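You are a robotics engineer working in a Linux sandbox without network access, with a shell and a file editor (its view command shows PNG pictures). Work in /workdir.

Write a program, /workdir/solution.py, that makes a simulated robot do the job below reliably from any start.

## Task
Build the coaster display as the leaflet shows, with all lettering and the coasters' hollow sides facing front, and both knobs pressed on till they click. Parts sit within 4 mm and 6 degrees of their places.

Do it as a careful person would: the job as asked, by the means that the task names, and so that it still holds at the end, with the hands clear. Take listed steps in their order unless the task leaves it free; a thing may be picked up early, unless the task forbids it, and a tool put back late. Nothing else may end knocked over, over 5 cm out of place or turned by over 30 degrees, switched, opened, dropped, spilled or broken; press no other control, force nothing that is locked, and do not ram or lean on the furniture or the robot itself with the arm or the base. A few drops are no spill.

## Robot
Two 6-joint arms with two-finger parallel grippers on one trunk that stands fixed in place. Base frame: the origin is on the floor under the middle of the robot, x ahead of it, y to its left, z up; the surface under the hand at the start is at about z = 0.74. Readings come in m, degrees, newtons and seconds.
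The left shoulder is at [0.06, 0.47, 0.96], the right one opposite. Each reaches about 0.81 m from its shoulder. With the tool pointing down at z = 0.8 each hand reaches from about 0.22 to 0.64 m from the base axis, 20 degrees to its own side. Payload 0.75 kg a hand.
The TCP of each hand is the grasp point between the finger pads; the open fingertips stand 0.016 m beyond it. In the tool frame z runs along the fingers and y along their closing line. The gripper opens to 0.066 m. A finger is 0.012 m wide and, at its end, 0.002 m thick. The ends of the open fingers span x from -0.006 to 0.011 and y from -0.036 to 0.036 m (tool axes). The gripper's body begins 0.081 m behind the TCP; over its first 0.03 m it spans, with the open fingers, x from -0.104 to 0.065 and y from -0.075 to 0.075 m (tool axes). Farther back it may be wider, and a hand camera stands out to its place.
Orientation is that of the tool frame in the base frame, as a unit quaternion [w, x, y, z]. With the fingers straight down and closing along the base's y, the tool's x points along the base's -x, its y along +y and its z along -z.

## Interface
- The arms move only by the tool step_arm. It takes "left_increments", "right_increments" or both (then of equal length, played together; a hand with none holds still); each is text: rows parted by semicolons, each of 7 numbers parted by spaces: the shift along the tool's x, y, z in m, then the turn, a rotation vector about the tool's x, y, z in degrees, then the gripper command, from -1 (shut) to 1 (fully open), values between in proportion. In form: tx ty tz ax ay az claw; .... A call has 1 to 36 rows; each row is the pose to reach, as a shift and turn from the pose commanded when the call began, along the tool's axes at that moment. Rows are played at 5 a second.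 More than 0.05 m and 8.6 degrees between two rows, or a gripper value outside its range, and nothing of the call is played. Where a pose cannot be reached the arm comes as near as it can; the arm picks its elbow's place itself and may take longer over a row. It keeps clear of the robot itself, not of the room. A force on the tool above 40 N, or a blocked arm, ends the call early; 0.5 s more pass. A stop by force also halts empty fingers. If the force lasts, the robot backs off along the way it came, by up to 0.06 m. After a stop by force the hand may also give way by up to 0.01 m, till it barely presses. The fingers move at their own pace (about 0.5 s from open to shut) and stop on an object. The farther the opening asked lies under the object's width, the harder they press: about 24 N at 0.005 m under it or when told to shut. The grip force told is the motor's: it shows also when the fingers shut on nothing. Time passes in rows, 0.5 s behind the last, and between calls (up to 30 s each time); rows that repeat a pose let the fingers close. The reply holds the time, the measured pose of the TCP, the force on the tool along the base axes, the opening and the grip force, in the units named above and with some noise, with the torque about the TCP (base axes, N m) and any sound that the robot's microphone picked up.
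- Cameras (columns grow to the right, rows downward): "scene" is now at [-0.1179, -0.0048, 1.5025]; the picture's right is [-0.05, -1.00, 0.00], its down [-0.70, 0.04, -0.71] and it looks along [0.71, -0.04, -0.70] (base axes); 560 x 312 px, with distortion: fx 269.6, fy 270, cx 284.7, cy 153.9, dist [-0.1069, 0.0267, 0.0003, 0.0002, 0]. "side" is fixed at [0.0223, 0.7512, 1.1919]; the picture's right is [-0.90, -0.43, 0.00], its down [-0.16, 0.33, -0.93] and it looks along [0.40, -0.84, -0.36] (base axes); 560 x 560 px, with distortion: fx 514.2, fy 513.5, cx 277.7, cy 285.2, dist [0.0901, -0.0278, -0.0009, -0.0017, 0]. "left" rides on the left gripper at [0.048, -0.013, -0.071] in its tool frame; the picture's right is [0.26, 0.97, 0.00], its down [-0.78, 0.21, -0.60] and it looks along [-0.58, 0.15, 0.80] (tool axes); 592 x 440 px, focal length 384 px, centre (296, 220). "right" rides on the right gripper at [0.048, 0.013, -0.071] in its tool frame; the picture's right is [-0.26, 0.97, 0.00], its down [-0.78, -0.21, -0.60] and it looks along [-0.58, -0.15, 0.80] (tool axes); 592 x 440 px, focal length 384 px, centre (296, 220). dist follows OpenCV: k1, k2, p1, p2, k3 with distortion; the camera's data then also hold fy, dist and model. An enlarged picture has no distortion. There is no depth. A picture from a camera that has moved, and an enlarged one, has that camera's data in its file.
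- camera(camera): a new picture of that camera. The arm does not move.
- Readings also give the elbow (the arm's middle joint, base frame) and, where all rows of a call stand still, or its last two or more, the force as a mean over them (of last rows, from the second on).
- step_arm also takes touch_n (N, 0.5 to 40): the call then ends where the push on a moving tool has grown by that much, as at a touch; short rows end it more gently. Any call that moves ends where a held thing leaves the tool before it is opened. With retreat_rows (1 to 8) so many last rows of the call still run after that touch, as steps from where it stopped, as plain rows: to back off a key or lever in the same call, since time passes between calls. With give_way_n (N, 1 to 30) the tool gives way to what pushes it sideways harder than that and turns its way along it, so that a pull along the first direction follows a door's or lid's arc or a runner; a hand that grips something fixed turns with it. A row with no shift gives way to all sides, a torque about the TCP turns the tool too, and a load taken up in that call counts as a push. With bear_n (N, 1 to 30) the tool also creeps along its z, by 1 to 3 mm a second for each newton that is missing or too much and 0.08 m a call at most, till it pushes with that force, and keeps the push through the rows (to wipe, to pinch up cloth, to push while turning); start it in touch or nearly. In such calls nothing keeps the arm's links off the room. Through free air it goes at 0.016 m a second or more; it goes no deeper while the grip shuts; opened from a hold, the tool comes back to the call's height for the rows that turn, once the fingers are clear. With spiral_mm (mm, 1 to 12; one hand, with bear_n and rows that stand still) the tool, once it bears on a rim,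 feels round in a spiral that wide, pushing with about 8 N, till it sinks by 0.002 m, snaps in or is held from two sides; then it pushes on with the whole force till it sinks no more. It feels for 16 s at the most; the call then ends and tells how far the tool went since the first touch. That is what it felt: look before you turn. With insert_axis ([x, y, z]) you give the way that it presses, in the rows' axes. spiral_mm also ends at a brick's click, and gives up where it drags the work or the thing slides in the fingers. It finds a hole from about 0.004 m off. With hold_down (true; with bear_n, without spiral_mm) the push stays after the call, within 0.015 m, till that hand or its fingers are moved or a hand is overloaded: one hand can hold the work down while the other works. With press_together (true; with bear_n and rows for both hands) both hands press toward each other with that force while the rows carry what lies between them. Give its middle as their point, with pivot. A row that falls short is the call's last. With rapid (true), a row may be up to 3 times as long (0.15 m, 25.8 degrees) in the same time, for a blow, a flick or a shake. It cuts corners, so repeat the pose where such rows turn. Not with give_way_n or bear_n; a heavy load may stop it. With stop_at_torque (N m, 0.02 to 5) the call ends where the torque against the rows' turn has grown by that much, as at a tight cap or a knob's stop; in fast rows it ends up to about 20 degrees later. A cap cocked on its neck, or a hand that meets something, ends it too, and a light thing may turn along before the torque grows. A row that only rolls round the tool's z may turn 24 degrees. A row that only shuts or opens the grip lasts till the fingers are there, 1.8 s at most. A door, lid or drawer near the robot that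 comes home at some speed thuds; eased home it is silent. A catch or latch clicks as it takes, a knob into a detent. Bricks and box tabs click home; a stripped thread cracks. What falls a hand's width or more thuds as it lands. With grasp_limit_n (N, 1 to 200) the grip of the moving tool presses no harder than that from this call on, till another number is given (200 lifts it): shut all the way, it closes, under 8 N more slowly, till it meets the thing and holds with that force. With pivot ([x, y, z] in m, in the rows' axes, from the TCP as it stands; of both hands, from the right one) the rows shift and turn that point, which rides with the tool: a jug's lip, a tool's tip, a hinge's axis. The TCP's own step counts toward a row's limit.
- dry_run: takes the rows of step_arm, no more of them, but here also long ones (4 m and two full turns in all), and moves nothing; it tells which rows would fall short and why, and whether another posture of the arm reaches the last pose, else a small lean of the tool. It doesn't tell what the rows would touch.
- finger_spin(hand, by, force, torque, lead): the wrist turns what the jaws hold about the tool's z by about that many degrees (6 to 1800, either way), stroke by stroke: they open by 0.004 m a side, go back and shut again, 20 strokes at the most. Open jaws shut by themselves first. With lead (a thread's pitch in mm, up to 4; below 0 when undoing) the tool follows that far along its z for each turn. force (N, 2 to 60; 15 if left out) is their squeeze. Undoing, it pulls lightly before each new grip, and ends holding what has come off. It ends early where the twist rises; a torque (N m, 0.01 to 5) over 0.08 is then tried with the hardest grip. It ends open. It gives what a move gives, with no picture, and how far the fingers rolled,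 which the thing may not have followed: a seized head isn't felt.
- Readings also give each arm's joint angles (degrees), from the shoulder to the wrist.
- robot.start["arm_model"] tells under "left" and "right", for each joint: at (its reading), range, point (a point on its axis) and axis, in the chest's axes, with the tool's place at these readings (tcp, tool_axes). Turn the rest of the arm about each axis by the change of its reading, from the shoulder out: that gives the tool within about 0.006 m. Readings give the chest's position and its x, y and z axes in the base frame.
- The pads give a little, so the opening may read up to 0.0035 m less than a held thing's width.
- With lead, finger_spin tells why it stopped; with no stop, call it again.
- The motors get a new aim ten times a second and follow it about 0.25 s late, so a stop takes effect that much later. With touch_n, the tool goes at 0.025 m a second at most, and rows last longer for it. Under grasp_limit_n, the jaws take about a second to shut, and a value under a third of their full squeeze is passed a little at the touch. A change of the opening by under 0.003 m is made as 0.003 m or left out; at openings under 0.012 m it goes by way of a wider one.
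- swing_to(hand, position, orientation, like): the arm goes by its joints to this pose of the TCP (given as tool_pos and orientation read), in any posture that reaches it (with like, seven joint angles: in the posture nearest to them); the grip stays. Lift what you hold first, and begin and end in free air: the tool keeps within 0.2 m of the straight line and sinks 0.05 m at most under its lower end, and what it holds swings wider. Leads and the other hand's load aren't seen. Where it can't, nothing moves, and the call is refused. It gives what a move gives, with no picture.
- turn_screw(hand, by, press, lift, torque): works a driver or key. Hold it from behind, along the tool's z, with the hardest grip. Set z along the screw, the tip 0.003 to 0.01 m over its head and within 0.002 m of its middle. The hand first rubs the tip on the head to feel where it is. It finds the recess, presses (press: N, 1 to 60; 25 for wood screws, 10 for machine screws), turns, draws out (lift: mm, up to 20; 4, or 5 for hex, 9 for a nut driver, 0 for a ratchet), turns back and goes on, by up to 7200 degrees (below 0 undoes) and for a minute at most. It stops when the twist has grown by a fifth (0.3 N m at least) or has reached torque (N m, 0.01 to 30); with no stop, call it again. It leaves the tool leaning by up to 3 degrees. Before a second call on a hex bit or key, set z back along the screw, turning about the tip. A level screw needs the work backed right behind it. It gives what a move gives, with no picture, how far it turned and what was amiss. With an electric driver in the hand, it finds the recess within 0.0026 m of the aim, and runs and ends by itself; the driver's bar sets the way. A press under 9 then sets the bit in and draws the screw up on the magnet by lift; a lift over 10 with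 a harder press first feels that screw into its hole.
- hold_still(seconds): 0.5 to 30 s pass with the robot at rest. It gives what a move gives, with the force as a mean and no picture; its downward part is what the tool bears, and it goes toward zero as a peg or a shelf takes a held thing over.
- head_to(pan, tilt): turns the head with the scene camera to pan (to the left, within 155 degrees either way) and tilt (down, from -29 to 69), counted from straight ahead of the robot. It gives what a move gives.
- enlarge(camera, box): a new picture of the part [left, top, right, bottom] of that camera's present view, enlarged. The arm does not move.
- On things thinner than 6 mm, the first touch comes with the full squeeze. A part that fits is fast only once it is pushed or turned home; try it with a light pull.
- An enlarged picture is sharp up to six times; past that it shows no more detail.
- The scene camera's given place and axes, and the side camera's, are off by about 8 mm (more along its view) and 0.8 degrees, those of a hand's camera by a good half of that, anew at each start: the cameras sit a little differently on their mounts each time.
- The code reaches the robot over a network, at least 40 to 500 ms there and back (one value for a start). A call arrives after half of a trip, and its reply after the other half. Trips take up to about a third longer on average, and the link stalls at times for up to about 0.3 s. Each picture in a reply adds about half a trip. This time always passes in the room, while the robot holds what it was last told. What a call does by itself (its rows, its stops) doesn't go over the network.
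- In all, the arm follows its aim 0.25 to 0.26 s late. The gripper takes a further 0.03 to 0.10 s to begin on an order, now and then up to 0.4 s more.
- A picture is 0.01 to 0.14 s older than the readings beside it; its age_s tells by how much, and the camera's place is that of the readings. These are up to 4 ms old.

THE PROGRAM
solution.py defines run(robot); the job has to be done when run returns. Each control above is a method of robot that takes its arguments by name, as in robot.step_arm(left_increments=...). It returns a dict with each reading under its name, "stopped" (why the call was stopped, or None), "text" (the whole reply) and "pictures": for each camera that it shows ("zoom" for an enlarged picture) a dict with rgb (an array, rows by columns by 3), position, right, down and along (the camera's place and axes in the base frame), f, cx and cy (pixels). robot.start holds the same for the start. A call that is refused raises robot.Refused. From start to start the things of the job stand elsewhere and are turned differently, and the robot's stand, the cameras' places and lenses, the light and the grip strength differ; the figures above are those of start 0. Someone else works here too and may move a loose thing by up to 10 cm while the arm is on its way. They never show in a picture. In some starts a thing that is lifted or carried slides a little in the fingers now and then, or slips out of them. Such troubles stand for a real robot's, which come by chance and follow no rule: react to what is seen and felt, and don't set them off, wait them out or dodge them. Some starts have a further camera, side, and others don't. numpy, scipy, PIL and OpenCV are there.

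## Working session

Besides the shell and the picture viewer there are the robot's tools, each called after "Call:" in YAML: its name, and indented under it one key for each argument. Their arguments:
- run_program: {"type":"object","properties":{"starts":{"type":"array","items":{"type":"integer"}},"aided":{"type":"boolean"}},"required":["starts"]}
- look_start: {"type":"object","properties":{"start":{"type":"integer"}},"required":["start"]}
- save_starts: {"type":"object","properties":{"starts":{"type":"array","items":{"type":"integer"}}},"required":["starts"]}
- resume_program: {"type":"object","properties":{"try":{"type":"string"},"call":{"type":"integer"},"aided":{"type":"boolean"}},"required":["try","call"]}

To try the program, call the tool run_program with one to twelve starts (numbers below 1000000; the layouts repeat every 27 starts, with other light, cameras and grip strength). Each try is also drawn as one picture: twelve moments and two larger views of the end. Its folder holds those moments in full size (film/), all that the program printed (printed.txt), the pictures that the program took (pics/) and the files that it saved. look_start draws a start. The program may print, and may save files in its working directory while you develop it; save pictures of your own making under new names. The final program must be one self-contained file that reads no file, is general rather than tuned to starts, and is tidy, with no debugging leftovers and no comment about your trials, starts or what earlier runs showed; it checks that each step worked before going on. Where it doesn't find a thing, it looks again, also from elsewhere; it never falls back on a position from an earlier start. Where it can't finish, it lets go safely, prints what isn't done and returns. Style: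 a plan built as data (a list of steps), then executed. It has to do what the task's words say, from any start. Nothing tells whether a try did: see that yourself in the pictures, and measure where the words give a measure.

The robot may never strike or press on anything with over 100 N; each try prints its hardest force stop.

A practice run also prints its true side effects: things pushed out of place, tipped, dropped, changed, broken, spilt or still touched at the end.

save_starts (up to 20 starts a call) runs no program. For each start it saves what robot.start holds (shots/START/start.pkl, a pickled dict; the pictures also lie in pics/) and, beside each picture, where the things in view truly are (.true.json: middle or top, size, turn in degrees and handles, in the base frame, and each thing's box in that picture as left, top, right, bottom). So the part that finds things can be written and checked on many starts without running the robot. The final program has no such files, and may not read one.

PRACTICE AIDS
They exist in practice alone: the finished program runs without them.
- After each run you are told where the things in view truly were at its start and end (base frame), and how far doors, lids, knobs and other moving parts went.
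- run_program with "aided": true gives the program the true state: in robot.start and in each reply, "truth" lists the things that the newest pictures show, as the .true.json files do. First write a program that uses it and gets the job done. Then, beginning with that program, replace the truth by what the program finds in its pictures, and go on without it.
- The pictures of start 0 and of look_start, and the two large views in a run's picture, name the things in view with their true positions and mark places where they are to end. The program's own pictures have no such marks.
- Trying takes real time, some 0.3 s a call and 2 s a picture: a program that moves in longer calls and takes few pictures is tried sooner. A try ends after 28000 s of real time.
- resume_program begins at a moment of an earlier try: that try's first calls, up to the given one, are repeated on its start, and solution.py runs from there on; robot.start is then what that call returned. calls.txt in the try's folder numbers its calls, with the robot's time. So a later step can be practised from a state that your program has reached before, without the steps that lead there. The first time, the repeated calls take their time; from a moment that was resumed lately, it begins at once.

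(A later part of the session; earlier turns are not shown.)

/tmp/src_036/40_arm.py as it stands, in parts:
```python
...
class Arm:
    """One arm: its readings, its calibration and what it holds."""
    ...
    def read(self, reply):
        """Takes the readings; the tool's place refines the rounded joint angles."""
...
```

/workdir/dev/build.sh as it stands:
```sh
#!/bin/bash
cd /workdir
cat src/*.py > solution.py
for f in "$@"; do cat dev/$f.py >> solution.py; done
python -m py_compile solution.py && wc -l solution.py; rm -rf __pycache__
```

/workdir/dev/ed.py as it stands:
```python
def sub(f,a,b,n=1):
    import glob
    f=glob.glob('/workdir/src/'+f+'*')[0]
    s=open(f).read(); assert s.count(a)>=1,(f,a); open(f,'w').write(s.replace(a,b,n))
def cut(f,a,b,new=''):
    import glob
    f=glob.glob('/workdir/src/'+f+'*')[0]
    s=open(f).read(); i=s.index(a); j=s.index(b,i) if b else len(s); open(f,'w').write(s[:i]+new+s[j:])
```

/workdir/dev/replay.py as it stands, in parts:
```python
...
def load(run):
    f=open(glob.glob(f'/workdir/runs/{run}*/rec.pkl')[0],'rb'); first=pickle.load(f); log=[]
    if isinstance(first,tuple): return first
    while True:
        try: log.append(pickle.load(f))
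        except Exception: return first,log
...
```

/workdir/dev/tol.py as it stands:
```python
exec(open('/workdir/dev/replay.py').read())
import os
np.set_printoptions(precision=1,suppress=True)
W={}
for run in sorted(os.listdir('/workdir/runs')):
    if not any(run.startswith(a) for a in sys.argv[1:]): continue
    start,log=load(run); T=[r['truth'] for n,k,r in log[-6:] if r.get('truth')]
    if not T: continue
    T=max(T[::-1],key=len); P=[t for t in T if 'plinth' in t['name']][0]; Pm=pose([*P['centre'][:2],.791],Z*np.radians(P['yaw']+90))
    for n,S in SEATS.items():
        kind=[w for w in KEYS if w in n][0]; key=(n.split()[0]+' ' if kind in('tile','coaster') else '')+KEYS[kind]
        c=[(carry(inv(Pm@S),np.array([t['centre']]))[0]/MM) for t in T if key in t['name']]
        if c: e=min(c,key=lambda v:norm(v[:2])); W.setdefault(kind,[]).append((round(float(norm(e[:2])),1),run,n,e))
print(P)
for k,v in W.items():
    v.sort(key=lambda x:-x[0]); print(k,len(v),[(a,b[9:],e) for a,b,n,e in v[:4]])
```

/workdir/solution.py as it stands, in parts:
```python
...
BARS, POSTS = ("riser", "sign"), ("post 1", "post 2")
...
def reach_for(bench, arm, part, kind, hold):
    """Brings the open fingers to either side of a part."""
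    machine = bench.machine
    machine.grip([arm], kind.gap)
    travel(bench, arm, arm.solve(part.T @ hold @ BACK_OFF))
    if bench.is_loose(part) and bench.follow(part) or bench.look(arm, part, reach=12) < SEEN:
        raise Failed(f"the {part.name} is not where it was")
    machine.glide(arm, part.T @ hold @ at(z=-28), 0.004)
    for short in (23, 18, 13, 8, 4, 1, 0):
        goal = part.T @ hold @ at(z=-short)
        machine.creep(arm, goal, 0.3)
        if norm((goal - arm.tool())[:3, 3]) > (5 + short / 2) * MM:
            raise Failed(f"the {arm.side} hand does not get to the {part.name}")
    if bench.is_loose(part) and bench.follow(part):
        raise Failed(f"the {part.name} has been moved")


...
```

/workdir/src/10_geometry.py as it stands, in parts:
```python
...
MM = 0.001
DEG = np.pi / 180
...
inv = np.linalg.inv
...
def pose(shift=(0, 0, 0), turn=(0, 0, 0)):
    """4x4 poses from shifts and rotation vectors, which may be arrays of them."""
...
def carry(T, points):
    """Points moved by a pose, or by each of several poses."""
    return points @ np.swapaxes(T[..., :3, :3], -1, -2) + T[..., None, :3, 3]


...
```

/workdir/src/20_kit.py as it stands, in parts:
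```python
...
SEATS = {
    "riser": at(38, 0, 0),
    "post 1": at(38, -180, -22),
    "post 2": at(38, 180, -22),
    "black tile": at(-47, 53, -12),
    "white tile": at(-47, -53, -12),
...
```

```bash
cd /workdir; cat > /tmp/roll.py <<'E'
exec(open('/workdir/dev/replay.py').read())
import re
for run in sys.argv[1:]:
    start,log=load(run); L=open(f'/workdir/runs/{run}/log.txt').read()
    for m in re.finditer(r'let_go (\w+) coaster off \[(.*?)\] t=\d+ call (\d+)',L):
        c,i0=m.group(1),int(m.group(3)); seq=[]
        for i in list(range(i0-1,i0+9))+list(range(i0+20,len(log),45))+[len(log)-1]:
            T=log[i][2].get('truth') or []
            P=[t for t in T if 'plinth' in t['name']]; C=[t for t in T if c+' display' in t['name']]
            if P and C:
                Pm=pose([*P[0]['centre'][:2],.791],Z*np.radians(P[0]['yaw']+90)); seq.append('%.0f'%(carry(inv(Pm@SEATS[c+' coaster']),np.array([C[0]['centre']]))[0][1]/MM))
            else: seq.append('.')
        print(run[9:],c[:3],' '.join(seq[:10]),'|',' '.join(seq[10:]))
E
python /tmp/roll.py 039_start71 039_start200 044_start205 044_start324
```

```text
71 pur 3 3 3 3 3 3 3 3 3 3 | 3 3 3 3 3 3 3 3 3 3 3 3
71 blu 3 3 2 2 2 2 2 2 2 2 | 2 2 2 2 2 2 2 2 2 2 2
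71 gre 3 3 4 4 4 4 4 4 4 4 | 4 4 4 4 4 4 4 4 4 4
71 yel 3 3 3 3 3 3 3 3 3 3 | 3 3 3 3 3 3 3 3 3
71 ora 2 2 3 3 3 3 3 3 3 3 | 3 3 3 3 3 3 3 3
71 red 2 2 -3 -3 -3 -3 -3 -3 -3 -3 | -3 -3 -3 -3 -3 -3 -3
200 pur 2 3 4 4 4 4 4 4 4 4 | 4 4 4 4 4 4 4 4 4 4 4 4
200 blu 1 1 -2 -2 -2 -2 -2 -2 -2 -2 | -2 -2 -2 -2 -2 -2 -2 -2 -2 -2 -2
200 gre 1 1 -2 -2 -2 -2 -2 -2 -2 -2 | -2 -2 -2 -2 -2 -2 -2 -2 -2 -2
200 yel 2 2 2 2 2 2 2 2 2 2 | 2 2 2 2 2 2 2 2 2
200 ora 1 1 3 3 3 3 3 3 3 3 | 3 3 3 3 3 3 3 3
200 red 2 2 2 2 2 2 2 2 2 2 | 2 2 2 2 2 2 2
205 pur 2 1 1 1 1 1 1 1 1 1 | 1 1 1 1 1 1 1 1 1 1
205 blu -1 -1 -3 -3 -3 -3 -3 -3 -3 -3 | -3 -3 -3 -3 -3 -3 -3 -3 -3
205 gre 0 0 2 2 2 2 2 2 2 2 | 2 2 2 2 2 2 2 2
205 yel 1 1 2 2 2 2 2 2 2 2 | 2 2 2 2 2 2 2
205 ora -1 -1 -2 -2 -2 -2 -2 -2 -2 -2 | -2 -2 -2 -2 -2 -2
205 red -1 -1 -3 -3 -3 -3 -3 -3 -3 -3 | -3 -3 -3 -3 -3
324 pur 3 3 -0 -0 -0 -0 -0 -0 -0 -0 | -0 -0 -0 -0 -0 -0 -0 -0 -0 -0
324 blu 1 2 1 1 1 1 1 1 1 1 | 1 1 1 1 1 1 1 1 1
324 gre 1 1 2 2 2 2 2 2 2 2 | 2 2 2 2 2 2 2 2
324 yel 1 2 -3 -3 -3 -3 -3 -3 -3 -3 | -3 -3 -3 -3 -3 -3 -3
324 ora 0 0 3 3 3 3 3 3 3 3 | 3 3 3 3 3 3
324 red 1 1 3 3 3 3 3 3 3 3 | 3 3 3 3 3
```

```bash
cd /workdir; cat >> dev/tol.py <<'E'
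C=W['coaster']
for name,sel in (('front',('yellow','orange','red')),('rear',('purple','blue','green'))):
    e=np.array([x[3] for x in C if x[2].split()[0] in sel]); print(name,len(e),np.histogram(e[:,1],np.arange(-4.5,4.6,.5))[0],'ends',e[e[:,1]>2,1].mean().round(2),e[e[:,1]<-2,1].mean().round(2))
    e=np.array([x[3] for x in C if x[2].split()[0]==sel[1]]); print(' x of middle',e[:,0].mean().round(2),e[:,0].std().round(2),e[:,0].min(),e[:,0].max())
e=np.array([x[3] for x in W['riser']]); print('riser',e.mean(0),e.std(0))
E
python dev/tol.py 044 039_start1002 039_start71 039_start200 033 038_start7 038_start1 031 032 026 027| tail -5; python - <<'E'
import json
for t in json.load(open('/workdir/shots/5/pics/000_scene.true.json'))['things']:
    if 'purple' in t['name'] or 'riser' in t['name']: print(t)
E
```

```text
front 168 [ 0  2  6 21 13  4  4  1  1  3  2  6 10 23 30 16  4  0] ends 22.93 -89.89
 x of middle -4.39 22.0 -153.99999999999997 20.217660305373254
rear 168 [ 0  1  4 14 14 14  4  7  8  3  7  5 11 20 24 10  5  0] ends 9.93 -100.13
 x of middle 6.78 56.84 -262.3679746547459 187.1149528334047
riser [-3.   8.1 21.1] [15.2 58.7  6.6]
{'name': 'slotted oak riser', 'centre': [0.367, -0.002, 0.771], 'size': [0.32, 0.04, 0.045], 'yaw': -90.0, 'tilt': 0, 'foot_top_z': [0.749, 0.794], 'box': [251, 166, 355, 192]}
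{'name': 'purple display coaster', 'centre': [0.381, -0.322, 0.8], 'size': [0.1, 0.1, 0.01], 'yaw': -90.0, 'tilt': 90, 'foot_top_z': [0.747, 0.853], 'box': [389, 169, 423, 186]}
```

```bash
cd /workdir; python - <<'E'
exec(open('/workdir/dev/replay.py').read())
np.set_printoptions(precision=1,suppress=True,linewidth=200)
for run,a,b in (('044_start314',728,739),('044_start314',759,771),('039_start71',783,793)):
    start,log=load(run); arm=Arm('left',start); print(run)
    for i in range(a,b):
        n,k,r=log[i]
        if 'left_tool_pos' in r and n=='step_arm':
            arm.read(r); print(i,len(k.get('left_increments','').split(';')),np.array(r['left_tool_pos'])*1000,r['left_wrist_force'],r['left_opening'],arm.q/DEG)
    print([ (t['centre'],t['yaw']) for n,k,r in log[a:b] for t in r.get('truth') or [] if 'header' in t['name']][::4])
E
cat dev/looks.py | head; python dev/looks.py 044_start314 80 81
```

```text
044_start314
731 8 [482.2 446.  798.1] [0.4, 0.2, 0.9] 0.0297 [-0.6 50.7 67.4 -5.6 96.2  1.2]
732 4 [471.9 445.6 791.7] [1.6, 0.6, 0.4] 0.0297 [-0.7 50.7 69.6 -5.7 95.6  1.3]
733 4 [468.5 445.6 787.4] [2.5, 0.8, 0.6] 0.0297 [-0.7 50.7 70.6 -5.7 94.9  1.3]
734 4 [466.  445.5 783.6] [2.8, 0.5, 0.1] 0.0297 [-0.7 50.7 71.5 -5.7 94.   1.3]
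735 4 [462.1 445.4 776.6] [4.0, -0.7, -1.2] 0.0297 [-0.7 50.7 73.  -5.7 92.3  1.3]
736 4 [459.9 445.1 774.3] [3.8, 0.8, -2.0] 0.0297 [-0.7 50.7 73.7 -5.7 91.8  1.3]
737 4 [457.6 444.2 771. ] [6.1, 1.1, -2.9] 0.0297 [-0.7 50.6 74.5 -6.  90.9  1.3]
738 3 [458.4 444.1 770.4] [2.7, 0.4, 0.0] 0.0297 [-0.7 50.6 74.6 -6.  90.6  1.3]
[([0.46, 0.447, 0.76], -179.0), ([0.46, 0.447, 0.76], -179.0), ([0.46, 0.447, 0.76], -179.0)]
044_start314
761 8 [479.3 444.1 798.7] [-0.8, 0.5, 0.8] 0.0297 [-0.8 50.4 68.1 -5.8 96.2  1.3]
762 4 [471.3 444.7 791.3] [3.2, -0.2, 0.7] 0.0297 [-0.7 50.5 70.  -5.8 95.3  1.2]
763 4 [468.2 444.8 787.4] [1.2, -0.8, 0.9] 0.0297 [-0.7 50.5 71.  -5.8 94.5  1.2]
764 4 [464.2 444.6 782.4] [3.7, -0.1, -1.4] 0.0297 [-0.7 50.5 72.2 -5.8 93.4  1.2]
765 4 [463.2 444.9 779.4] [2.0, -0.4, -0.4] 0.0297 [-0.7 50.4 72.8 -5.8 92.6  1.2]
766 4 [459.4 444.8 775.2] [5.6, -0.1, -2.2] 0.0297 [-0.7 50.4 73.9 -5.8 91.7  1.3]
767 4 [458.3 444.7 772.2] [5.0, 0.3, -2.5] 0.0297 [-0.7 50.4 74.5 -5.8 90.9  1.3]
768 4 [457.1 444.9 771.9] [5.2, -0.3, -1.3] 0.0297 [-0.7 50.3 74.8 -5.8 90.8  1.3]
770 4 [456.6 444.7 772. ] [6.0, 0.6, 0.3] 0.0195 [-0.7 50.2 75.1 -5.8 90.6  1.3]
[([0.46, 0.447, 0.76], -179.0), ([0.46, 0.447, 0.76], -179.0), ([0.46, 0.447, 0.76], -179.0)]
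039_start71
785 7 [481.9 447.3 799.5] [0.0, -0.2, 1.8] 0.0297 [-0.3 50.8 67.2 -5.9 96.7  0.6]
786 4 [473.2 444.4 791.3] [2.0, -0.3, -0.5] 0.0297 [-0.7 51.  69.1 -5.9 95.9  0.5]
787 4 [469.7 444.2 786.5] [3.1, -0.5, 0.1] 0.0297 [-0.7 51.  70.2 -5.9 94.9  0.5]
788 4 [467.4 444.1 783. ] [3.8, -0.5, -0.9] 0.0297 [-0.8 51.  71.  -5.9 94.2  0.5]
789 4 [462.8 444.1 776.3] [4.1, 0.0, -1.5] 0.0297 [-0.8 51.  72.6 -5.9 92.6  0.5]
790 4 [461.8 443.9 775. ] [5.1, 0.0, -1.6] 0.0297 [-0.8 50.9 72.9 -5.9 92.3  0.5]
791 4 [458.6 443.9 771.1] [6.2, 0.3, -2.9] 0.0297 [-0.8 50.8 74.1 -5.9 91.3  0.5]
792 4 [459.3 444.  770.8] [-3.0, -0.2, 0.6] 0.0297 [-0.8 50.8 74.1 -5.9 91.   0.5]
[([0.46, 0.447, 0.76], -179.0), ([0.46, 0.447, 0.76], -179.0), ([0.46, 0.447, 0.76], -179.0)]
import sys,glob,pickle,cv2,numpy as np
# usage: looks.py run i j k ...
L=pickle.load(open(glob.glob(f'/workdir/runs/{sys.argv[1]}*/looks.pkl')[0],'rb'))
ims=[cv2.imdecode(L[int(i)],1) for i in sys.argv[2:]]
W=max(i.shape[1] for i in ims); ims=[cv2.copyMakeBorder(i,0,0,0,W-i.shape[1],0) for i in ims]
c=2 if len(ims)>3 else 1
ims+=[ims[0]*0]*(-len(ims)%c)
cv2.imwrite('/workdir/dev/a.png',np.vstack([np.hstack(ims[i:i+c]) for i in range(0,len(ims),c)]))
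```

```bash
cd /workdir; python - <<'E'
exec(open('dev/ed.py').read())
sub('80',"""    for short in (23, 18, 13, 8, 4, 1, 0):
""","""    leeway = 8 if part.kind in BARS else 5
    for short in (23, 18, 13, 8, 4, 1, 0):
""")
sub('80',"> (5 + short / 2) * MM","> (leeway + short / 2) * MM")
E
dev/build.sh; awk 'length>100{print FILENAME": "FNR}' src/*.py; python dev/unused.py | grep -v "unref local"; grep -nE "open\(|pickle|truth|TEST|print\(" solution.py; rm -rf /tmp/src_044; cp -r src /tmp/src_044; cp solution.py /tmp/solution_044.py; python dev/looks.py 044_start339 41 42 43
```

```text
2340 solution.py
unused ['_', '__getitem__', '__init__', '__len__', 'run']
2301:            print(f"Trouble: {trouble}.")
2312:            print(f"Trouble: {trouble}.")
2338:        print("Not done:", action.__name__.replace("_", " "), ", ".join(names))
2340:        print("The display is built.")
```

View /workdir/dev/a.png

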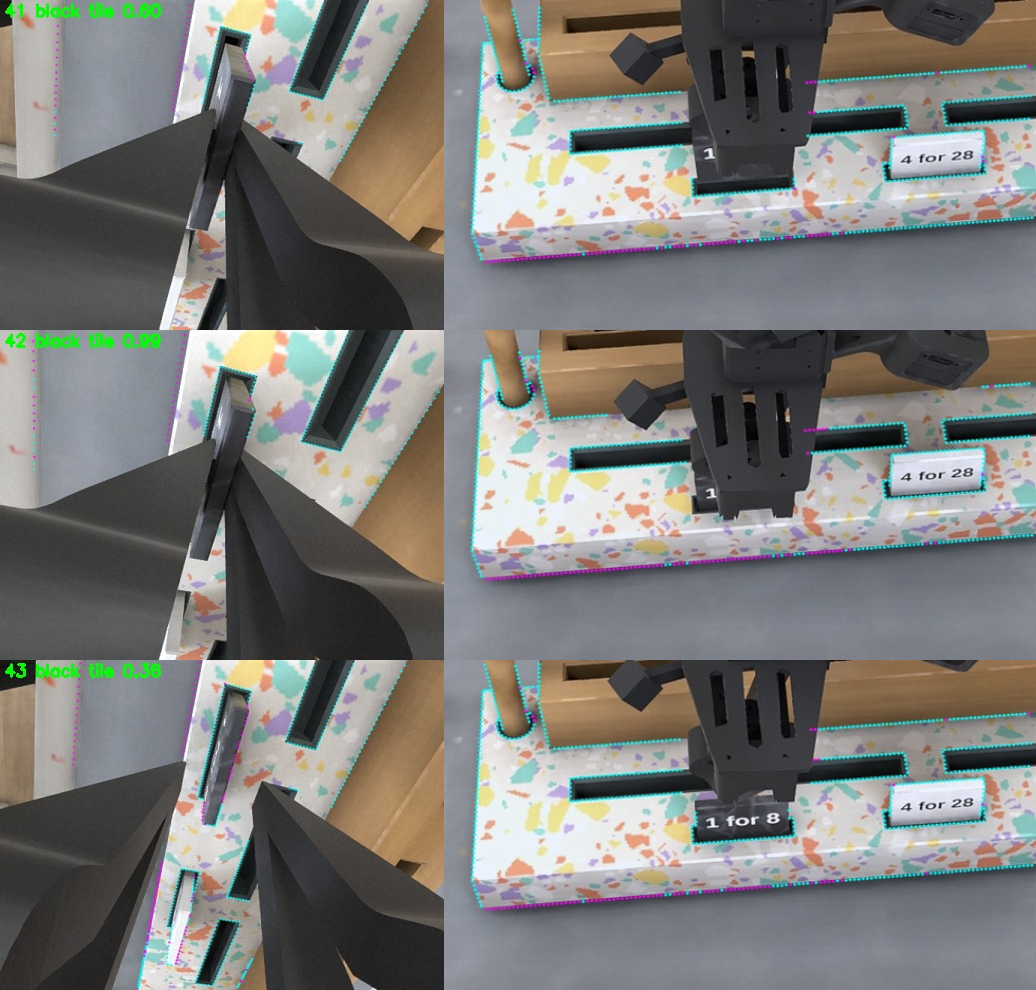

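Call:
run_program:
  starts: [2039,2042,2043,2044,2045,2046,2048,2049,2050,2051]
  aided: false

```text
start 2039: the program ran to its end; ended at 1498 s after 933 calls; force stops 0; side effects: none; picture: runs/045_start2039/film.png
truly, at the start (base frame, m): terrazzo display plinth middle [0.541, -0.011, 0.777], turned 83.0 degrees; slotted oak riser middle [0.421, -0.04, 0.771], turned -91.0 degrees; purple display coaster middle [0.43, -0.361, 0.8], turned -91.0 degrees; blue display coaster middle [0.592, -0.347, 0.8], turned -91.0 degrees; green display coaster middle [0.322, -0.359, 0.8], turned -91.0 degrees; yellow display coaster middle [0.484, -0.345, 0.8], turned -91.0 degrees; orange display coaster middle [0.376, -0.344, 0.8], turned -91.0 degrees; red display coaster middle [0.538, -0.362, 0.8], turned -91.0 degrees; sign post middle [0.58, 0.298, 0.852], turned -91.0 degrees; sign post middle [0.579, 0.228, 0.852], turned -91.0 degrees; header sign middle [0.365, -0.04, 0.769], turned -95.0 degrees; black price tile middle [0.4, 0.265, 0.774], turned -91.0 degrees; white price tile middle [0.34, 0.266, 0.774], turned -91.0 degrees; post knob middle [0.475, 0.313, 0.762], turned 6.0 degrees; post knob middle [0.489, 0.229, 0.762], turned -91.0 degrees; coaster display work board middle [0.461, -0.041, 0.753], turned -91.0 degrees
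truly, at the end (base frame, m): terrazzo display plinth middle [0.367, -0.003, 0.777], turned 88.0 degrees; slotted oak riser middle [0.33, -0.001, 0.813], turned -92.0 degrees; purple display coaster middle [0.326, -0.11, 0.868], turned 88.0 degrees; blue display coaster middle [0.33, 0.0, 0.868], turned 88.0 degrees; green display coaster middle [0.335, 0.106, 0.868], turned 88.0 degrees; yellow display coaster middle [0.375, -0.107, 0.823], turned 88.0 degrees; orange display coaster middle [0.379, -0.006, 0.823], turned 88.0 degrees; red display coaster middle [0.384, 0.105, 0.823], turned 88.0 degrees; sign post middle [0.337, 0.178, 0.871], turned -123.0 degrees; sign post middle [0.323, -0.182, 0.871], turned 166.0 degrees; header sign middle [0.33, -0.002, 0.943], turned 88.0 degrees; black price tile middle [0.413, -0.059, 0.8], turned 88.0 degrees; white price tile middle [0.417, 0.047, 0.8], turned 87.0 degrees; post knob middle [0.337, 0.178, 0.977], turned 78.0 degrees; post knob middle [0.323, -0.182, 0.977], turned 110.0 degrees
The display is built.

start 2042: the program ran to its end; ended at 347 s after 210 calls; force stops 0; side effects: none; picture: runs/045_start2042/film.png
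truly, at the start (base frame, m): terrazzo display plinth middle [0.544, -0.055, 0.777], turned -89.0 degrees; slotted oak riser middle [0.419, -0.057, 0.771], turned -89.0 degrees; purple display coaster middle [0.437, -0.377, 0.8], turned -89.0 degrees; blue display coaster middle [0.598, -0.358, 0.8], turned -89.0 degrees; green display coaster middle [0.329, -0.378, 0.8], turned -89.0 degrees; yellow display coaster middle [0.49, -0.36, 0.8], turned -89.0 degrees; orange display coaster middle [0.382, -0.361, 0.8], turned -89.0 degrees; red display coaster middle [0.545, -0.375, 0.8], turned -89.0 degrees; sign post middle [0.569, 0.286, 0.852], turned -89.0 degrees; sign post middle [0.57, 0.216, 0.852], turned -89.0 degrees; header sign middle [0.339, -0.058, 0.769], turned -89.0 degrees; black price tile middle [0.389, 0.248, 0.774], turned -89.0 degrees; white price tile middle [0.329, 0.247, 0.774], turned -89.0 degrees; post knob middle [0.478, 0.263, 0.762], turned -138.0 degrees; post knob middle [0.48, 0.214, 0.762], turned -89.0 degrees; coaster display work board middle [0.459, -0.056, 0.753], turned -89.0 degrees
truly, at the end (base frame, m): terrazzo display plinth middle [0.544, -0.055, 0.777], turned -89.0 degrees; slotted oak riser middle [0.474, -0.502, 0.763], turned 1.0 degrees; purple display coaster middle [0.437, -0.377, 0.8], turned -89.0 degrees; blue display coaster middle [0.598, -0.358, 0.8], turned -89.0 degrees; green display coaster middle [0.329, -0.378, 0.8], turned -89.0 degrees; yellow display coaster middle [0.49, -0.36, 0.8], turned -89.0 degrees; orange display coaster middle [0.382, -0.361, 0.8], turned -89.0 degrees; red display coaster middle [0.545, -0.375, 0.8], turned -89.0 degrees; sign post middle [0.569, 0.286, 0.852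], turned -89.0 degrees; sign post middle [0.57, 0.216, 0.852], turned -89.0 degrees; header sign middle [0.335, -0.055, 0.769], turned -89.0 degrees; black price tile middle [0.389, 0.248, 0.774], turned -89.0 degrees; white price tile middle [0.329, 0.247, 0.774], turned -89.0 degrees; post knob middle [0.478, 0.263, 0.762], turned -138.0 degrees; post knob middle [0.48, 0.214, 0.762], turned -89.0 degrees
Trouble: a move ended early: stopped in row 15 (left hand): the held thing left the tool; the commanded pose is now the measured one.
Trouble: a move ended early: stopped in row 31 (right hand): the arm was blocked (upper arm on something outside); the commanded pose is now the measured one.
Trouble: a move ended early: stopped in row 31 (right hand): the arm was blocked (upper arm on something outside); the commanded pose is now the measured one.
Trouble: a move ended early: stopped in row 31 (right hand): the arm was blocked (upper arm on something outside); the commanded pose is now the measured one.
Not done: set aside sign, knob 1, knob 2
Not done: draw plinth near 
Not done: mount riser
Not done: mount post 1, post 2
Not done: mount black tile, white tile
Not done: mount purple coaster, blue coaster, green coaster
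Not done: mount yellow coaster, orange coaster, red coaster
Not done: mount sign
Not done: mount knob 1, knob 2
Not done: inspect

start 2043: the program ran to its end; ended at 1425 s after 895 calls; force stops 0; side effects: none; picture: runs/045_start2043/film.png
truly, at the start (base frame, m): terrazzo display plinth middle [0.555, 0.055, 0.777], turned -91.0 degrees; slotted oak riser middle [0.43, 0.058, 0.771], turned -91.0 degrees; purple display coaster middle [0.436, -0.262, 0.8], turned -91.0 degrees; blue display coaster middle [0.598, -0.25, 0.8], turned -91.0 degrees; green display coaster middle [0.328, -0.26, 0.8], turned -91.0 degrees; yellow display coaster middle [0.49, -0.248, 0.8], turned -91.0 degrees; orange display coaster middle [0.382, -0.245, 0.8], turned -91.0 degrees; red display coaster middle [0.543, -0.265, 0.8], turned -91.0 degrees; sign post middle [0.593, 0.394, 0.852], turned -91.0 degrees; sign post middle [0.591, 0.324, 0.852], turned -91.0 degrees; header sign middle [0.35, 0.06, 0.769], turned -91.0 degrees; black price tile middle [0.412, 0.363, 0.774], turned -91.0 degrees; white price tile middle [0.352, 0.365, 0.774], turned -91.0 degrees; post knob middle [0.502, 0.412, 0.762], turned 93.0 degrees; post knob middle [0.493, 0.306, 0.762], turned 27.0 degrees; coaster display work board middle [0.47, 0.057, 0.753], turned -91.0 degrees
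truly, at the end (base frame, m): terrazzo display plinth middle [0.376, 0.029, 0.777], turned -93.0 degrees; slotted oak riser middle [0.412, 0.027, 0.813], turned -93.0 degrees; purple display coaster middle [0.419, 0.135, 0.868], turned -93.0 degrees; blue display coaster middle [0.412, 0.03, 0.868], turned -93.0 degrees; green display coaster middle [0.407, -0.076, 0.868], turned -93.0 degrees; yellow display coaster middle [0.37, 0.136, 0.823], turned -93.0 degrees; orange display coaster middle [0.364, 0.032, 0.823], turned -94.0 degrees; red display coaster middle [0.359, -0.074, 0.823], turned -93.0 degrees; sign post middle [0.423, 0.206, 0.871], turned -123.0 degrees; sign post middle [0.403, -0.153, 0.871], turned 164.0 degrees; header sign middle [0.413, 0.027, 0.943], turned -93.0 degrees; black price tile middle [0.331, 0.084, 0.8], turned -93.0 degrees; white price tile middle [0.325, -0.022, 0.8], turned -93.0 degrees; post knob middle [0.423, 0.207, 0.977], turned -151.0 degrees; post knob middle [0.403, -0.153, 0.977], turned 45.0 degrees
The display is built.

start 2044: the program ran to its end; ended at 1389 s after 964 calls; force stops 0; side effects: none; picture: runs/045_start2044/film.png
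truly, at the start (base frame, m): terrazzo display plinth middle [0.533, -0.039, 0.777], turned -91.0 degrees; slotted oak riser middle [0.41, -0.106, 0.771], turned -88.0 degrees; purple display coaster middle [0.416, -0.357, 0.8], turned -91.0 degrees; blue display coaster middle [0.578, -0.344, 0.8], turned -91.0 degrees; green display coaster middle [0.308, -0.355, 0.8], turned -91.0 degrees; yellow display coaster middle [0.47, -0.342, 0.8], turned -91.0 degrees; orange display coaster middle [0.362, -0.34, 0.8], turned -91.0 degrees; red display coaster middle [0.524, -0.359, 0.8], turned -91.0 degrees; sign post middle [0.569, 0.3, 0.852], turned -91.0 degrees; sign post middle [0.567, 0.23, 0.852], turned -91.0 degrees; header sign middle [0.324, 0.002, 0.769], turned 100.0 degrees; black price tile middle [0.388, 0.268, 0.774], turned -91.0 degrees; white price tile middle [0.328, 0.269, 0.774], turned -91.0 degrees; post knob middle [0.465, 0.358, 0.762], turned -174.0 degrees; post knob middle [0.479, 0.206, 0.762], turned -60.0 degrees; coaster display work board middle [0.448, -0.038, 0.753], turned -91.0 degrees
truly, at the end (base frame, m): terrazzo display plinth middle [0.364, -0.006, 0.777], turned -89.0 degrees; slotted oak riser middle [0.401, -0.005, 0.813], turned 91.0 degrees; purple display coaster middle [0.399, 0.104, 0.868], turned -89.0 degrees; blue display coaster middle [0.401, -0.005, 0.868], turned -89.0 degrees; green display coaster middle [0.403, -0.109, 0.868], turned -89.0 degrees; yellow display coaster middle [0.35, 0.098, 0.823], turned -89.0 degrees; orange display coaster middle [0.352, -0.003, 0.823], turned -89.0 degrees; red display coaster middle [0.353, -0.11, 0.823], turned -89.0 degrees; sign post middle [0.398, 0.175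, 0.871], turned 170.0 degrees; sign post middle [0.404, -0.185, 0.871], turned 169.0 degrees; header sign middle [0.401, -0.005, 0.943], turned -89.0 degrees; black price tile middle [0.315, 0.046, 0.8], turned -89.0 degrees; white price tile middle [0.317, -0.06, 0.8], turned -89.0 degrees; post knob middle [0.398, 0.175, 0.977], turned -94.0 degrees; post knob middle [0.404, -0.185, 0.977], turned 141.0 degrees
Trouble: the riser is not where it was.
The display is built.

start 2045: the program ran to its end; ended at 1677 s after 926 calls; force stops 0; side effects: none; picture: runs/045_start2045/film.png
truly, at the start (base frame, m): terrazzo display plinth middle [0.505, 0.013, 0.777], turned -90.0 degrees; slotted oak riser middle [0.38, 0.012, 0.771], turned -90.0 degrees; purple display coaster middle [0.394, -0.308, 0.8], turned -90.0 degrees; blue display coaster middle [0.556, -0.291, 0.8], turned -90.0 degrees; green display coaster middle [0.286, -0.309, 0.8], turned -90.0 degrees; yellow display coaster middle [0.448, -0.292, 0.8], turned -90.0 degrees; orange display coaster middle [0.34, -0.292, 0.8], turned -90.0 degrees; red display coaster middle [0.502, -0.307, 0.8], turned -90.0 degrees; sign post middle [0.533, 0.353, 0.852], turned -90.0 degrees; sign post middle [0.533, 0.283, 0.852], turned -90.0 degrees; header sign middle [0.311, 0.001, 0.769], turned 89.0 degrees; black price tile middle [0.353, 0.317, 0.774], turned -90.0 degrees; white price tile middle [0.293, 0.317, 0.774], turned -90.0 degrees; post knob middle [0.453, 0.408, 0.762], turned -139.0 degrees; post knob middle [0.463, 0.255, 0.762], turned 27.0 degrees; coaster display work board middle [0.42, 0.012, 0.753], turned -90.0 degrees
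truly, at the end (base frame, m): terrazzo display plinth middle [0.36, 0.007, 0.777], turned -91.0 degrees; slotted oak riser middle [0.397, 0.006, 0.813], turned -91.0 degrees; purple display coaster middle [0.4, 0.111, 0.868], turned -92.0 degrees; blue display coaster middle [0.397, 0.007, 0.868], turned -92.0 degrees; green display coaster middle [0.395, -0.097, 0.868], turned -92.0 degrees; yellow display coaster middle [0.351, 0.111, 0.823], turned -91.0 degrees; orange display coaster middle [0.349, 0.01, 0.823], turned -92.0 degrees; red display coaster middle [0.346, -0.101, 0.823], turned -92.0 degrees; sign post middle [0.402, 0.186, 0.871], turned -129.0 degrees; sign post middle [0.393, -0.174, 0.871], turned 165.0 degrees; header sign middle [0.397, 0.006, 0.943], turned -91.0 degrees; black price tile middle [0.314, 0.061, 0.8], turned -91.0 degrees; white price tile middle [0.311, -0.045, 0.8], turned -92.0 degrees; post knob middle [0.402, 0.186, 0.977], turned 104.0 degrees; post knob middle [0.393, -0.174, 0.977], turned -163.0 degrees
The display is built.

start 2046: the program ran to its end; ended at 1682 s after 1093 calls; force stops 0; side effects: none; picture: runs/045_start2046/film.png
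truly, at the start (base frame, m): terrazzo display plinth middle [0.567, 0.012, 0.773], turned -91.0 degrees; slotted oak riser middle [0.363, -0.065, 0.771], turned 94.0 degrees; purple display coaster middle [0.388, -0.322, 0.8], turned -90.0 degrees; blue display coaster middle [0.55, -0.306, 0.8], turned -90.0 degrees; green display coaster middle [0.28, -0.322, 0.8], turned -90.0 degrees; yellow display coaster middle [0.442, -0.306, 0.8], turned -90.0 degrees; orange display coaster middle [0.334, -0.306, 0.8], turned -90.0 degrees; red display coaster middle [0.496, -0.322, 0.8], turned -90.0 degrees; sign post middle [0.531, 0.338, 0.852], turned -90.0 degrees; sign post middle [0.531, 0.268, 0.852], turned -90.0 degrees; header sign middle [0.295, -0.002, 0.769], turned -90.0 degrees; black price tile middle [0.351, 0.303, 0.774], turned -90.0 degrees; white price tile middle [0.291, 0.303, 0.774], turned -90.0 degrees; post knob middle [0.461, 0.349, 0.762], turned 28.0 degrees; post knob middle [0.449, 0.197, 0.762], turned -17.0 degrees; coaster display work board middle [0.415, -0.002, 0.753], turned -90.0 degrees
truly, at the end (base frame, m): terrazzo display plinth middle [0.37, 0.003, 0.777], turned -93.0 degrees; slotted oak riser middle [0.407, 0.001, 0.813], turned 87.0 degrees; purple display coaster middle [0.412, 0.105, 0.868], turned -93.0 degrees; blue display coaster middle [0.407, 0.0, 0.868], turned -93.0 degrees; green display coaster middle [0.402, -0.102, 0.868], turned -93.0 degrees; yellow display coaster middle [0.363, 0.107, 0.823], turned -93.0 degrees; orange display coaster middle [0.358, 0.006, 0.823], turned -93.0 degrees; red display coaster middle [0.353, -0.1, 0.823], turned -93.0 degrees; sign post middle [0.415, 0.181,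 0.871], turned 164.0 degrees; sign post middle [0.398, -0.179, 0.871], turned 162.0 degrees; header sign middle [0.407, 0.001, 0.943], turned -93.0 degrees; black price tile middle [0.325, 0.058, 0.8], turned -93.0 degrees; white price tile middle [0.319, -0.048, 0.8], turned -93.0 degrees; post knob middle [0.415, 0.181, 0.977], turned 86.0 degrees; post knob middle [0.398, -0.179, 0.977], turned 96.0 degrees
The display is built.

start 2048: the program ran to its end; ended at 1435 s after 917 calls; force stops 0; side effects: none; picture: runs/045_start2048/film.png
truly, at the start (base frame, m): terrazzo display plinth middle [0.491, -0.026, 0.777], turned -90.0 degrees; slotted oak riser middle [0.366, -0.025, 0.771], turned -90.0 degrees; purple display coaster middle [0.377, -0.345, 0.8], turned -90.0 degrees; blue display coaster middle [0.539, -0.33, 0.8], turned -90.0 degrees; green display coaster middle [0.269, -0.344, 0.8], turned -90.0 degrees; yellow display coaster middle [0.431, -0.329, 0.8], turned -90.0 degrees; orange display coaster middle [0.323, -0.328, 0.8], turned -90.0 degrees; red display coaster middle [0.485, -0.346, 0.8], turned -90.0 degrees; sign post middle [0.524, 0.314, 0.852], turned -90.0 degrees; sign post middle [0.524, 0.244, 0.852], turned -90.0 degrees; header sign middle [0.285, -0.011, 0.769], turned 80.0 degrees; black price tile middle [0.344, 0.281, 0.774], turned -90.0 degrees; white price tile middle [0.284, 0.281, 0.774], turned -90.0 degrees; post knob middle [0.427, 0.297, 0.762], turned 93.0 degrees; post knob middle [0.414, 0.237, 0.762], turned 17.0 degrees; coaster display work board middle [0.406, -0.025, 0.753], turned -90.0 degrees
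truly, at the end (base frame, m): terrazzo display plinth middle [0.367, -0.015, 0.777], turned -88.0 degrees; slotted oak riser middle [0.404, -0.014, 0.813], turned -88.0 degrees; purple display coaster middle [0.4, 0.095, 0.868], turned -88.0 degrees; blue display coaster middle [0.404, -0.015, 0.868], turned -88.0 degrees; green display coaster middle [0.408, -0.12, 0.868], turned -88.0 degrees; yellow display coaster middle [0.351, 0.093, 0.823], turned -88.0 degrees; orange display coaster middle [0.355, -0.014, 0.823], turned -88.0 degrees; red display coaster middle [0.358, -0.124, 0.823], turned -88.0 degrees; sign post middle [0.398, 0.166, 0.871], turned 92.0 degrees; sign post middle [0.41, -0.194, 0.871], turned -160.0 degrees; header sign middle [0.404, -0.014, 0.943], turned -88.0 degrees; black price tile middle [0.317, 0.036, 0.8], turned -88.0 degrees; white price tile middle [0.321, -0.07, 0.8], turned -88.0 degrees; post knob middle [0.398, 0.166, 0.977], turned 11.0 degrees; post knob middle [0.41, -0.193, 0.977], turned 171.0 degrees
Trouble: the riser is not where it was.
The display is built.

start 2049: the program ran to its end; ended at 1682 s after 946 calls; force stops 0; side effects: none; picture: runs/045_start2049/film.png
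truly, at the start (base frame, m): terrazzo display plinth middle [0.59, -0.04, 0.777], turned -90.0 degrees; slotted oak riser middle [0.465, -0.039, 0.771], turned -90.0 degrees; purple display coaster middle [0.475, -0.359, 0.8], turned -90.0 degrees; blue display coaster middle [0.638, -0.345, 0.8], turned -90.0 degrees; green display coaster middle [0.367, -0.358, 0.8], turned -90.0 degrees; yellow display coaster middle [0.53, -0.344, 0.8], turned -90.0 degrees; orange display coaster middle [0.422, -0.343, 0.8], turned -90.0 degrees; red display coaster middle [0.583, -0.36, 0.8], turned -90.0 degrees; sign post middle [0.623, 0.3, 0.852], turned -90.0 degrees; sign post middle [0.622, 0.23, 0.852], turned -90.0 degrees; header sign middle [0.379, -0.02, 0.769], turned 85.0 degrees; black price tile middle [0.442, 0.266, 0.774], turned -90.0 degrees; white price tile middle [0.382, 0.267, 0.774], turned -90.0 degrees; post knob middle [0.526, 0.35, 0.762], turned -42.0 degrees; post knob middle [0.518, 0.196, 0.762], turned -46.0 degrees; coaster display work board middle [0.505, -0.039, 0.753], turned -90.0 degrees
truly, at the end (base frame, m): terrazzo display plinth middle [0.412, -0.008, 0.777], turned -91.0 degrees; slotted oak riser middle [0.449, -0.008, 0.813], turned -90.0 degrees; purple display coaster middle [0.449, 0.1, 0.868], turned -91.0 degrees; blue display coaster middle [0.449, -0.006, 0.868], turned -91.0 degrees; green display coaster middle [0.448, -0.115, 0.868], turned -91.0 degrees; yellow display coaster middle [0.401, 0.099, 0.823], turned -91.0 degrees; orange display coaster middle [0.399, -0.011, 0.823], turned -91.0 degrees; red display coaster middle [0.398, -0.111, 0.823], turned -91.0 degrees; sign post middle [0.451, 0.172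, 0.871], turned -145.0 degrees; sign post middle [0.447, -0.189, 0.871], turned -164.0 degrees; header sign middle [0.449, -0.009, 0.943], turned -91.0 degrees; black price tile middle [0.365, 0.045, 0.8], turned -91.0 degrees; white price tile middle [0.363, -0.061, 0.8], turned -91.0 degrees; post knob middle [0.451, 0.172, 0.977], turned 29.0 degrees; post knob middle [0.447, -0.189, 0.977], turned -65.0 degrees
The display is built.

start 2050: the program ran to its end; ended at 1347 s after 919 calls; force stops 0; side effects: none; picture: runs/045_start2050/film.png
truly, at the start (base frame, m): terrazzo display plinth middle [0.497, 0.001, 0.777], turned -90.0 degrees; slotted oak riser middle [0.39, 0.045, 0.771], turned 87.0 degrees; purple display coaster middle [0.386, -0.319, 0.8], turned -90.0 degrees; blue display coaster middle [0.548, -0.303, 0.8], turned -90.0 degrees; green display coaster middle [0.278, -0.32, 0.8], turned -90.0 degrees; yellow display coaster middle [0.44, -0.303, 0.8], turned -90.0 degrees; orange display coaster middle [0.332, -0.303, 0.8], turned -90.0 degrees; red display coaster middle [0.494, -0.319, 0.8], turned -90.0 degrees; sign post middle [0.526, 0.341, 0.852], turned -90.0 degrees; sign post middle [0.526, 0.271, 0.852], turned -90.0 degrees; header sign middle [0.314, 0.011, 0.769], turned -89.0 degrees; black price tile middle [0.346, 0.306, 0.774], turned -90.0 degrees; white price tile middle [0.286, 0.305, 0.774], turned -90.0 degrees; post knob middle [0.438, 0.391, 0.762], turned 31.0 degrees; post knob middle [0.436, 0.271, 0.762], turned -90.0 degrees; coaster display work board middle [0.412, 0.001, 0.753], turned -90.0 degrees
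truly, at the end (base frame, m): terrazzo display plinth middle [0.371, -0.001, 0.777], turned -91.0 degrees; slotted oak riser middle [0.408, -0.002, 0.813], turned 89.0 degrees; purple display coaster middle [0.41, 0.103, 0.868], turned -91.0 degrees; blue display coaster middle [0.408, -0.001, 0.868], turned -91.0 degrees; green display coaster middle [0.406, -0.105, 0.868], turned -91.0 degrees; yellow display coaster middle [0.361, 0.102, 0.823], turned -91.0 degrees; orange display coaster middle [0.359, -0.002, 0.823], turned -91.0 degrees; red display coaster middle [0.357, -0.104, 0.823], turned -91.0 degrees; sign post middle [0.41, 0.178, 0.871], turned -40.0 degrees; sign post middle [0.405, -0.182, 0.871], turned -153.0 degrees; header sign middle [0.408, -0.002, 0.943], turned -91.0 degrees; black price tile middle [0.324, 0.052, 0.8], turned -91.0 degrees; white price tile middle [0.322, -0.054, 0.8], turned -91.0 degrees; post knob middle [0.41, 0.178, 0.977], turned -166.0 degrees; post knob middle [0.405, -0.182, 0.977], turned 89.0 degrees
Trouble: the knob 2 is not where it was.
The display is built.

start 2051: the program ran to its end; ended at 1774 s after 997 calls; force stops 0; side effects: none; picture: runs/045_start2051/film.png
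truly, at the start (base frame, m): terrazzo display plinth middle [0.574, -0.046, 0.777], turned 88.0 degrees; slotted oak riser middle [0.462, -0.131, 0.771], turned 93.0 degrees; purple display coaster middle [0.488, -0.376, 0.8], turned -89.0 degrees; blue display coaster middle [0.65, -0.356, 0.8], turned -89.0 degrees; green display coaster middle [0.38, -0.379, 0.8], turned -89.0 degrees; yellow display coaster middle [0.542, -0.359, 0.8], turned -89.0 degrees; orange display coaster middle [0.434, -0.361, 0.8], turned -89.0 degrees; red display coaster middle [0.596, -0.373, 0.8], turned -89.0 degrees; sign post middle [0.614, 0.288, 0.852], turned -89.0 degrees; sign post middle [0.615, 0.218, 0.852], turned -89.0 degrees; header sign middle [0.387, -0.058, 0.769], turned -89.0 degrees; black price tile middle [0.434, 0.248, 0.774], turned -89.0 degrees; white price tile middle [0.374, 0.247, 0.774], turned -89.0 degrees; post knob middle [0.531, 0.332, 0.762], turned 139.0 degrees; post knob middle [0.533, 0.225, 0.762], turned -35.0 degrees; coaster display work board middle [0.507, -0.055, 0.753], turned -89.0 degrees
truly, at the end (base frame, m): terrazzo display plinth middle [0.412, -0.024, 0.777], turned 91.0 degrees; slotted oak riser middle [0.375, -0.025, 0.813], turned 91.0 degrees; purple display coaster middle [0.376, -0.134, 0.868], turned 91.0 degrees; blue display coaster middle [0.376, -0.025, 0.868], turned 91.0 degrees; green display coaster middle [0.374, 0.083, 0.868], turned 91.0 degrees; yellow display coaster middle [0.426, -0.132, 0.823], turned 91.0 degrees; orange display coaster middle [0.424, -0.022, 0.823], turned 91.0 degrees; red display coaster middle [0.422, 0.079, 0.823], turned 91.0 degrees; sign post middle [0.372, 0.155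, 0.871], turned -121.0 degrees; sign post middle [0.378, -0.205, 0.871], turned -160.0 degrees; header sign middle [0.375, -0.025, 0.943], turned 91.0 degrees; black price tile middle [0.461, -0.076, 0.8], turned 91.0 degrees; white price tile middle [0.459, 0.029, 0.8], turned 91.0 degrees; post knob middle [0.372, 0.155, 0.977], turned 34.0 degrees; post knob middle [0.378, -0.205, 0.977], turned 160.0 degrees
Trouble: the right hand does not get to the blue coaster.
The display is built.
```

```bash
cd /workdir; ls runs/045_start2042; cat runs/045_start2042/printed.txt | head -60; wc -l runs/045_start2042/calls.txt
```

```text
calls.txt
film
film.png
pics
printed.txt
solution.py
Trouble: a move ended early: stopped in row 15 (left hand): the held thing left the tool; the commanded pose is now the measured one.
Trouble: a move ended early: stopped in row 31 (right hand): the arm was blocked (upper arm on something outside); the commanded pose is now the measured one.
Trouble: a move ended early: stopped in row 31 (right hand): the arm was blocked (upper arm on something outside); the commanded pose is now the measured one.
Trouble: a move ended early: stopped in row 31 (right hand): the arm was blocked (upper arm on something outside); the commanded pose is now the measured one.
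Not done: set aside sign, knob 1, knob 2
Not done: draw plinth near 
Not done: mount riser
Not done: mount post 1, post 2
Not done: mount black tile, white tile
Not done: mount purple coaster, blue coaster, green coaster
Not done: mount yellow coaster, orange coaster, red coaster
Not done: mount sign
Not done: mount knob 1, knob 2
Not done: inspect 
210 runs/045_start2042/calls.txt
```

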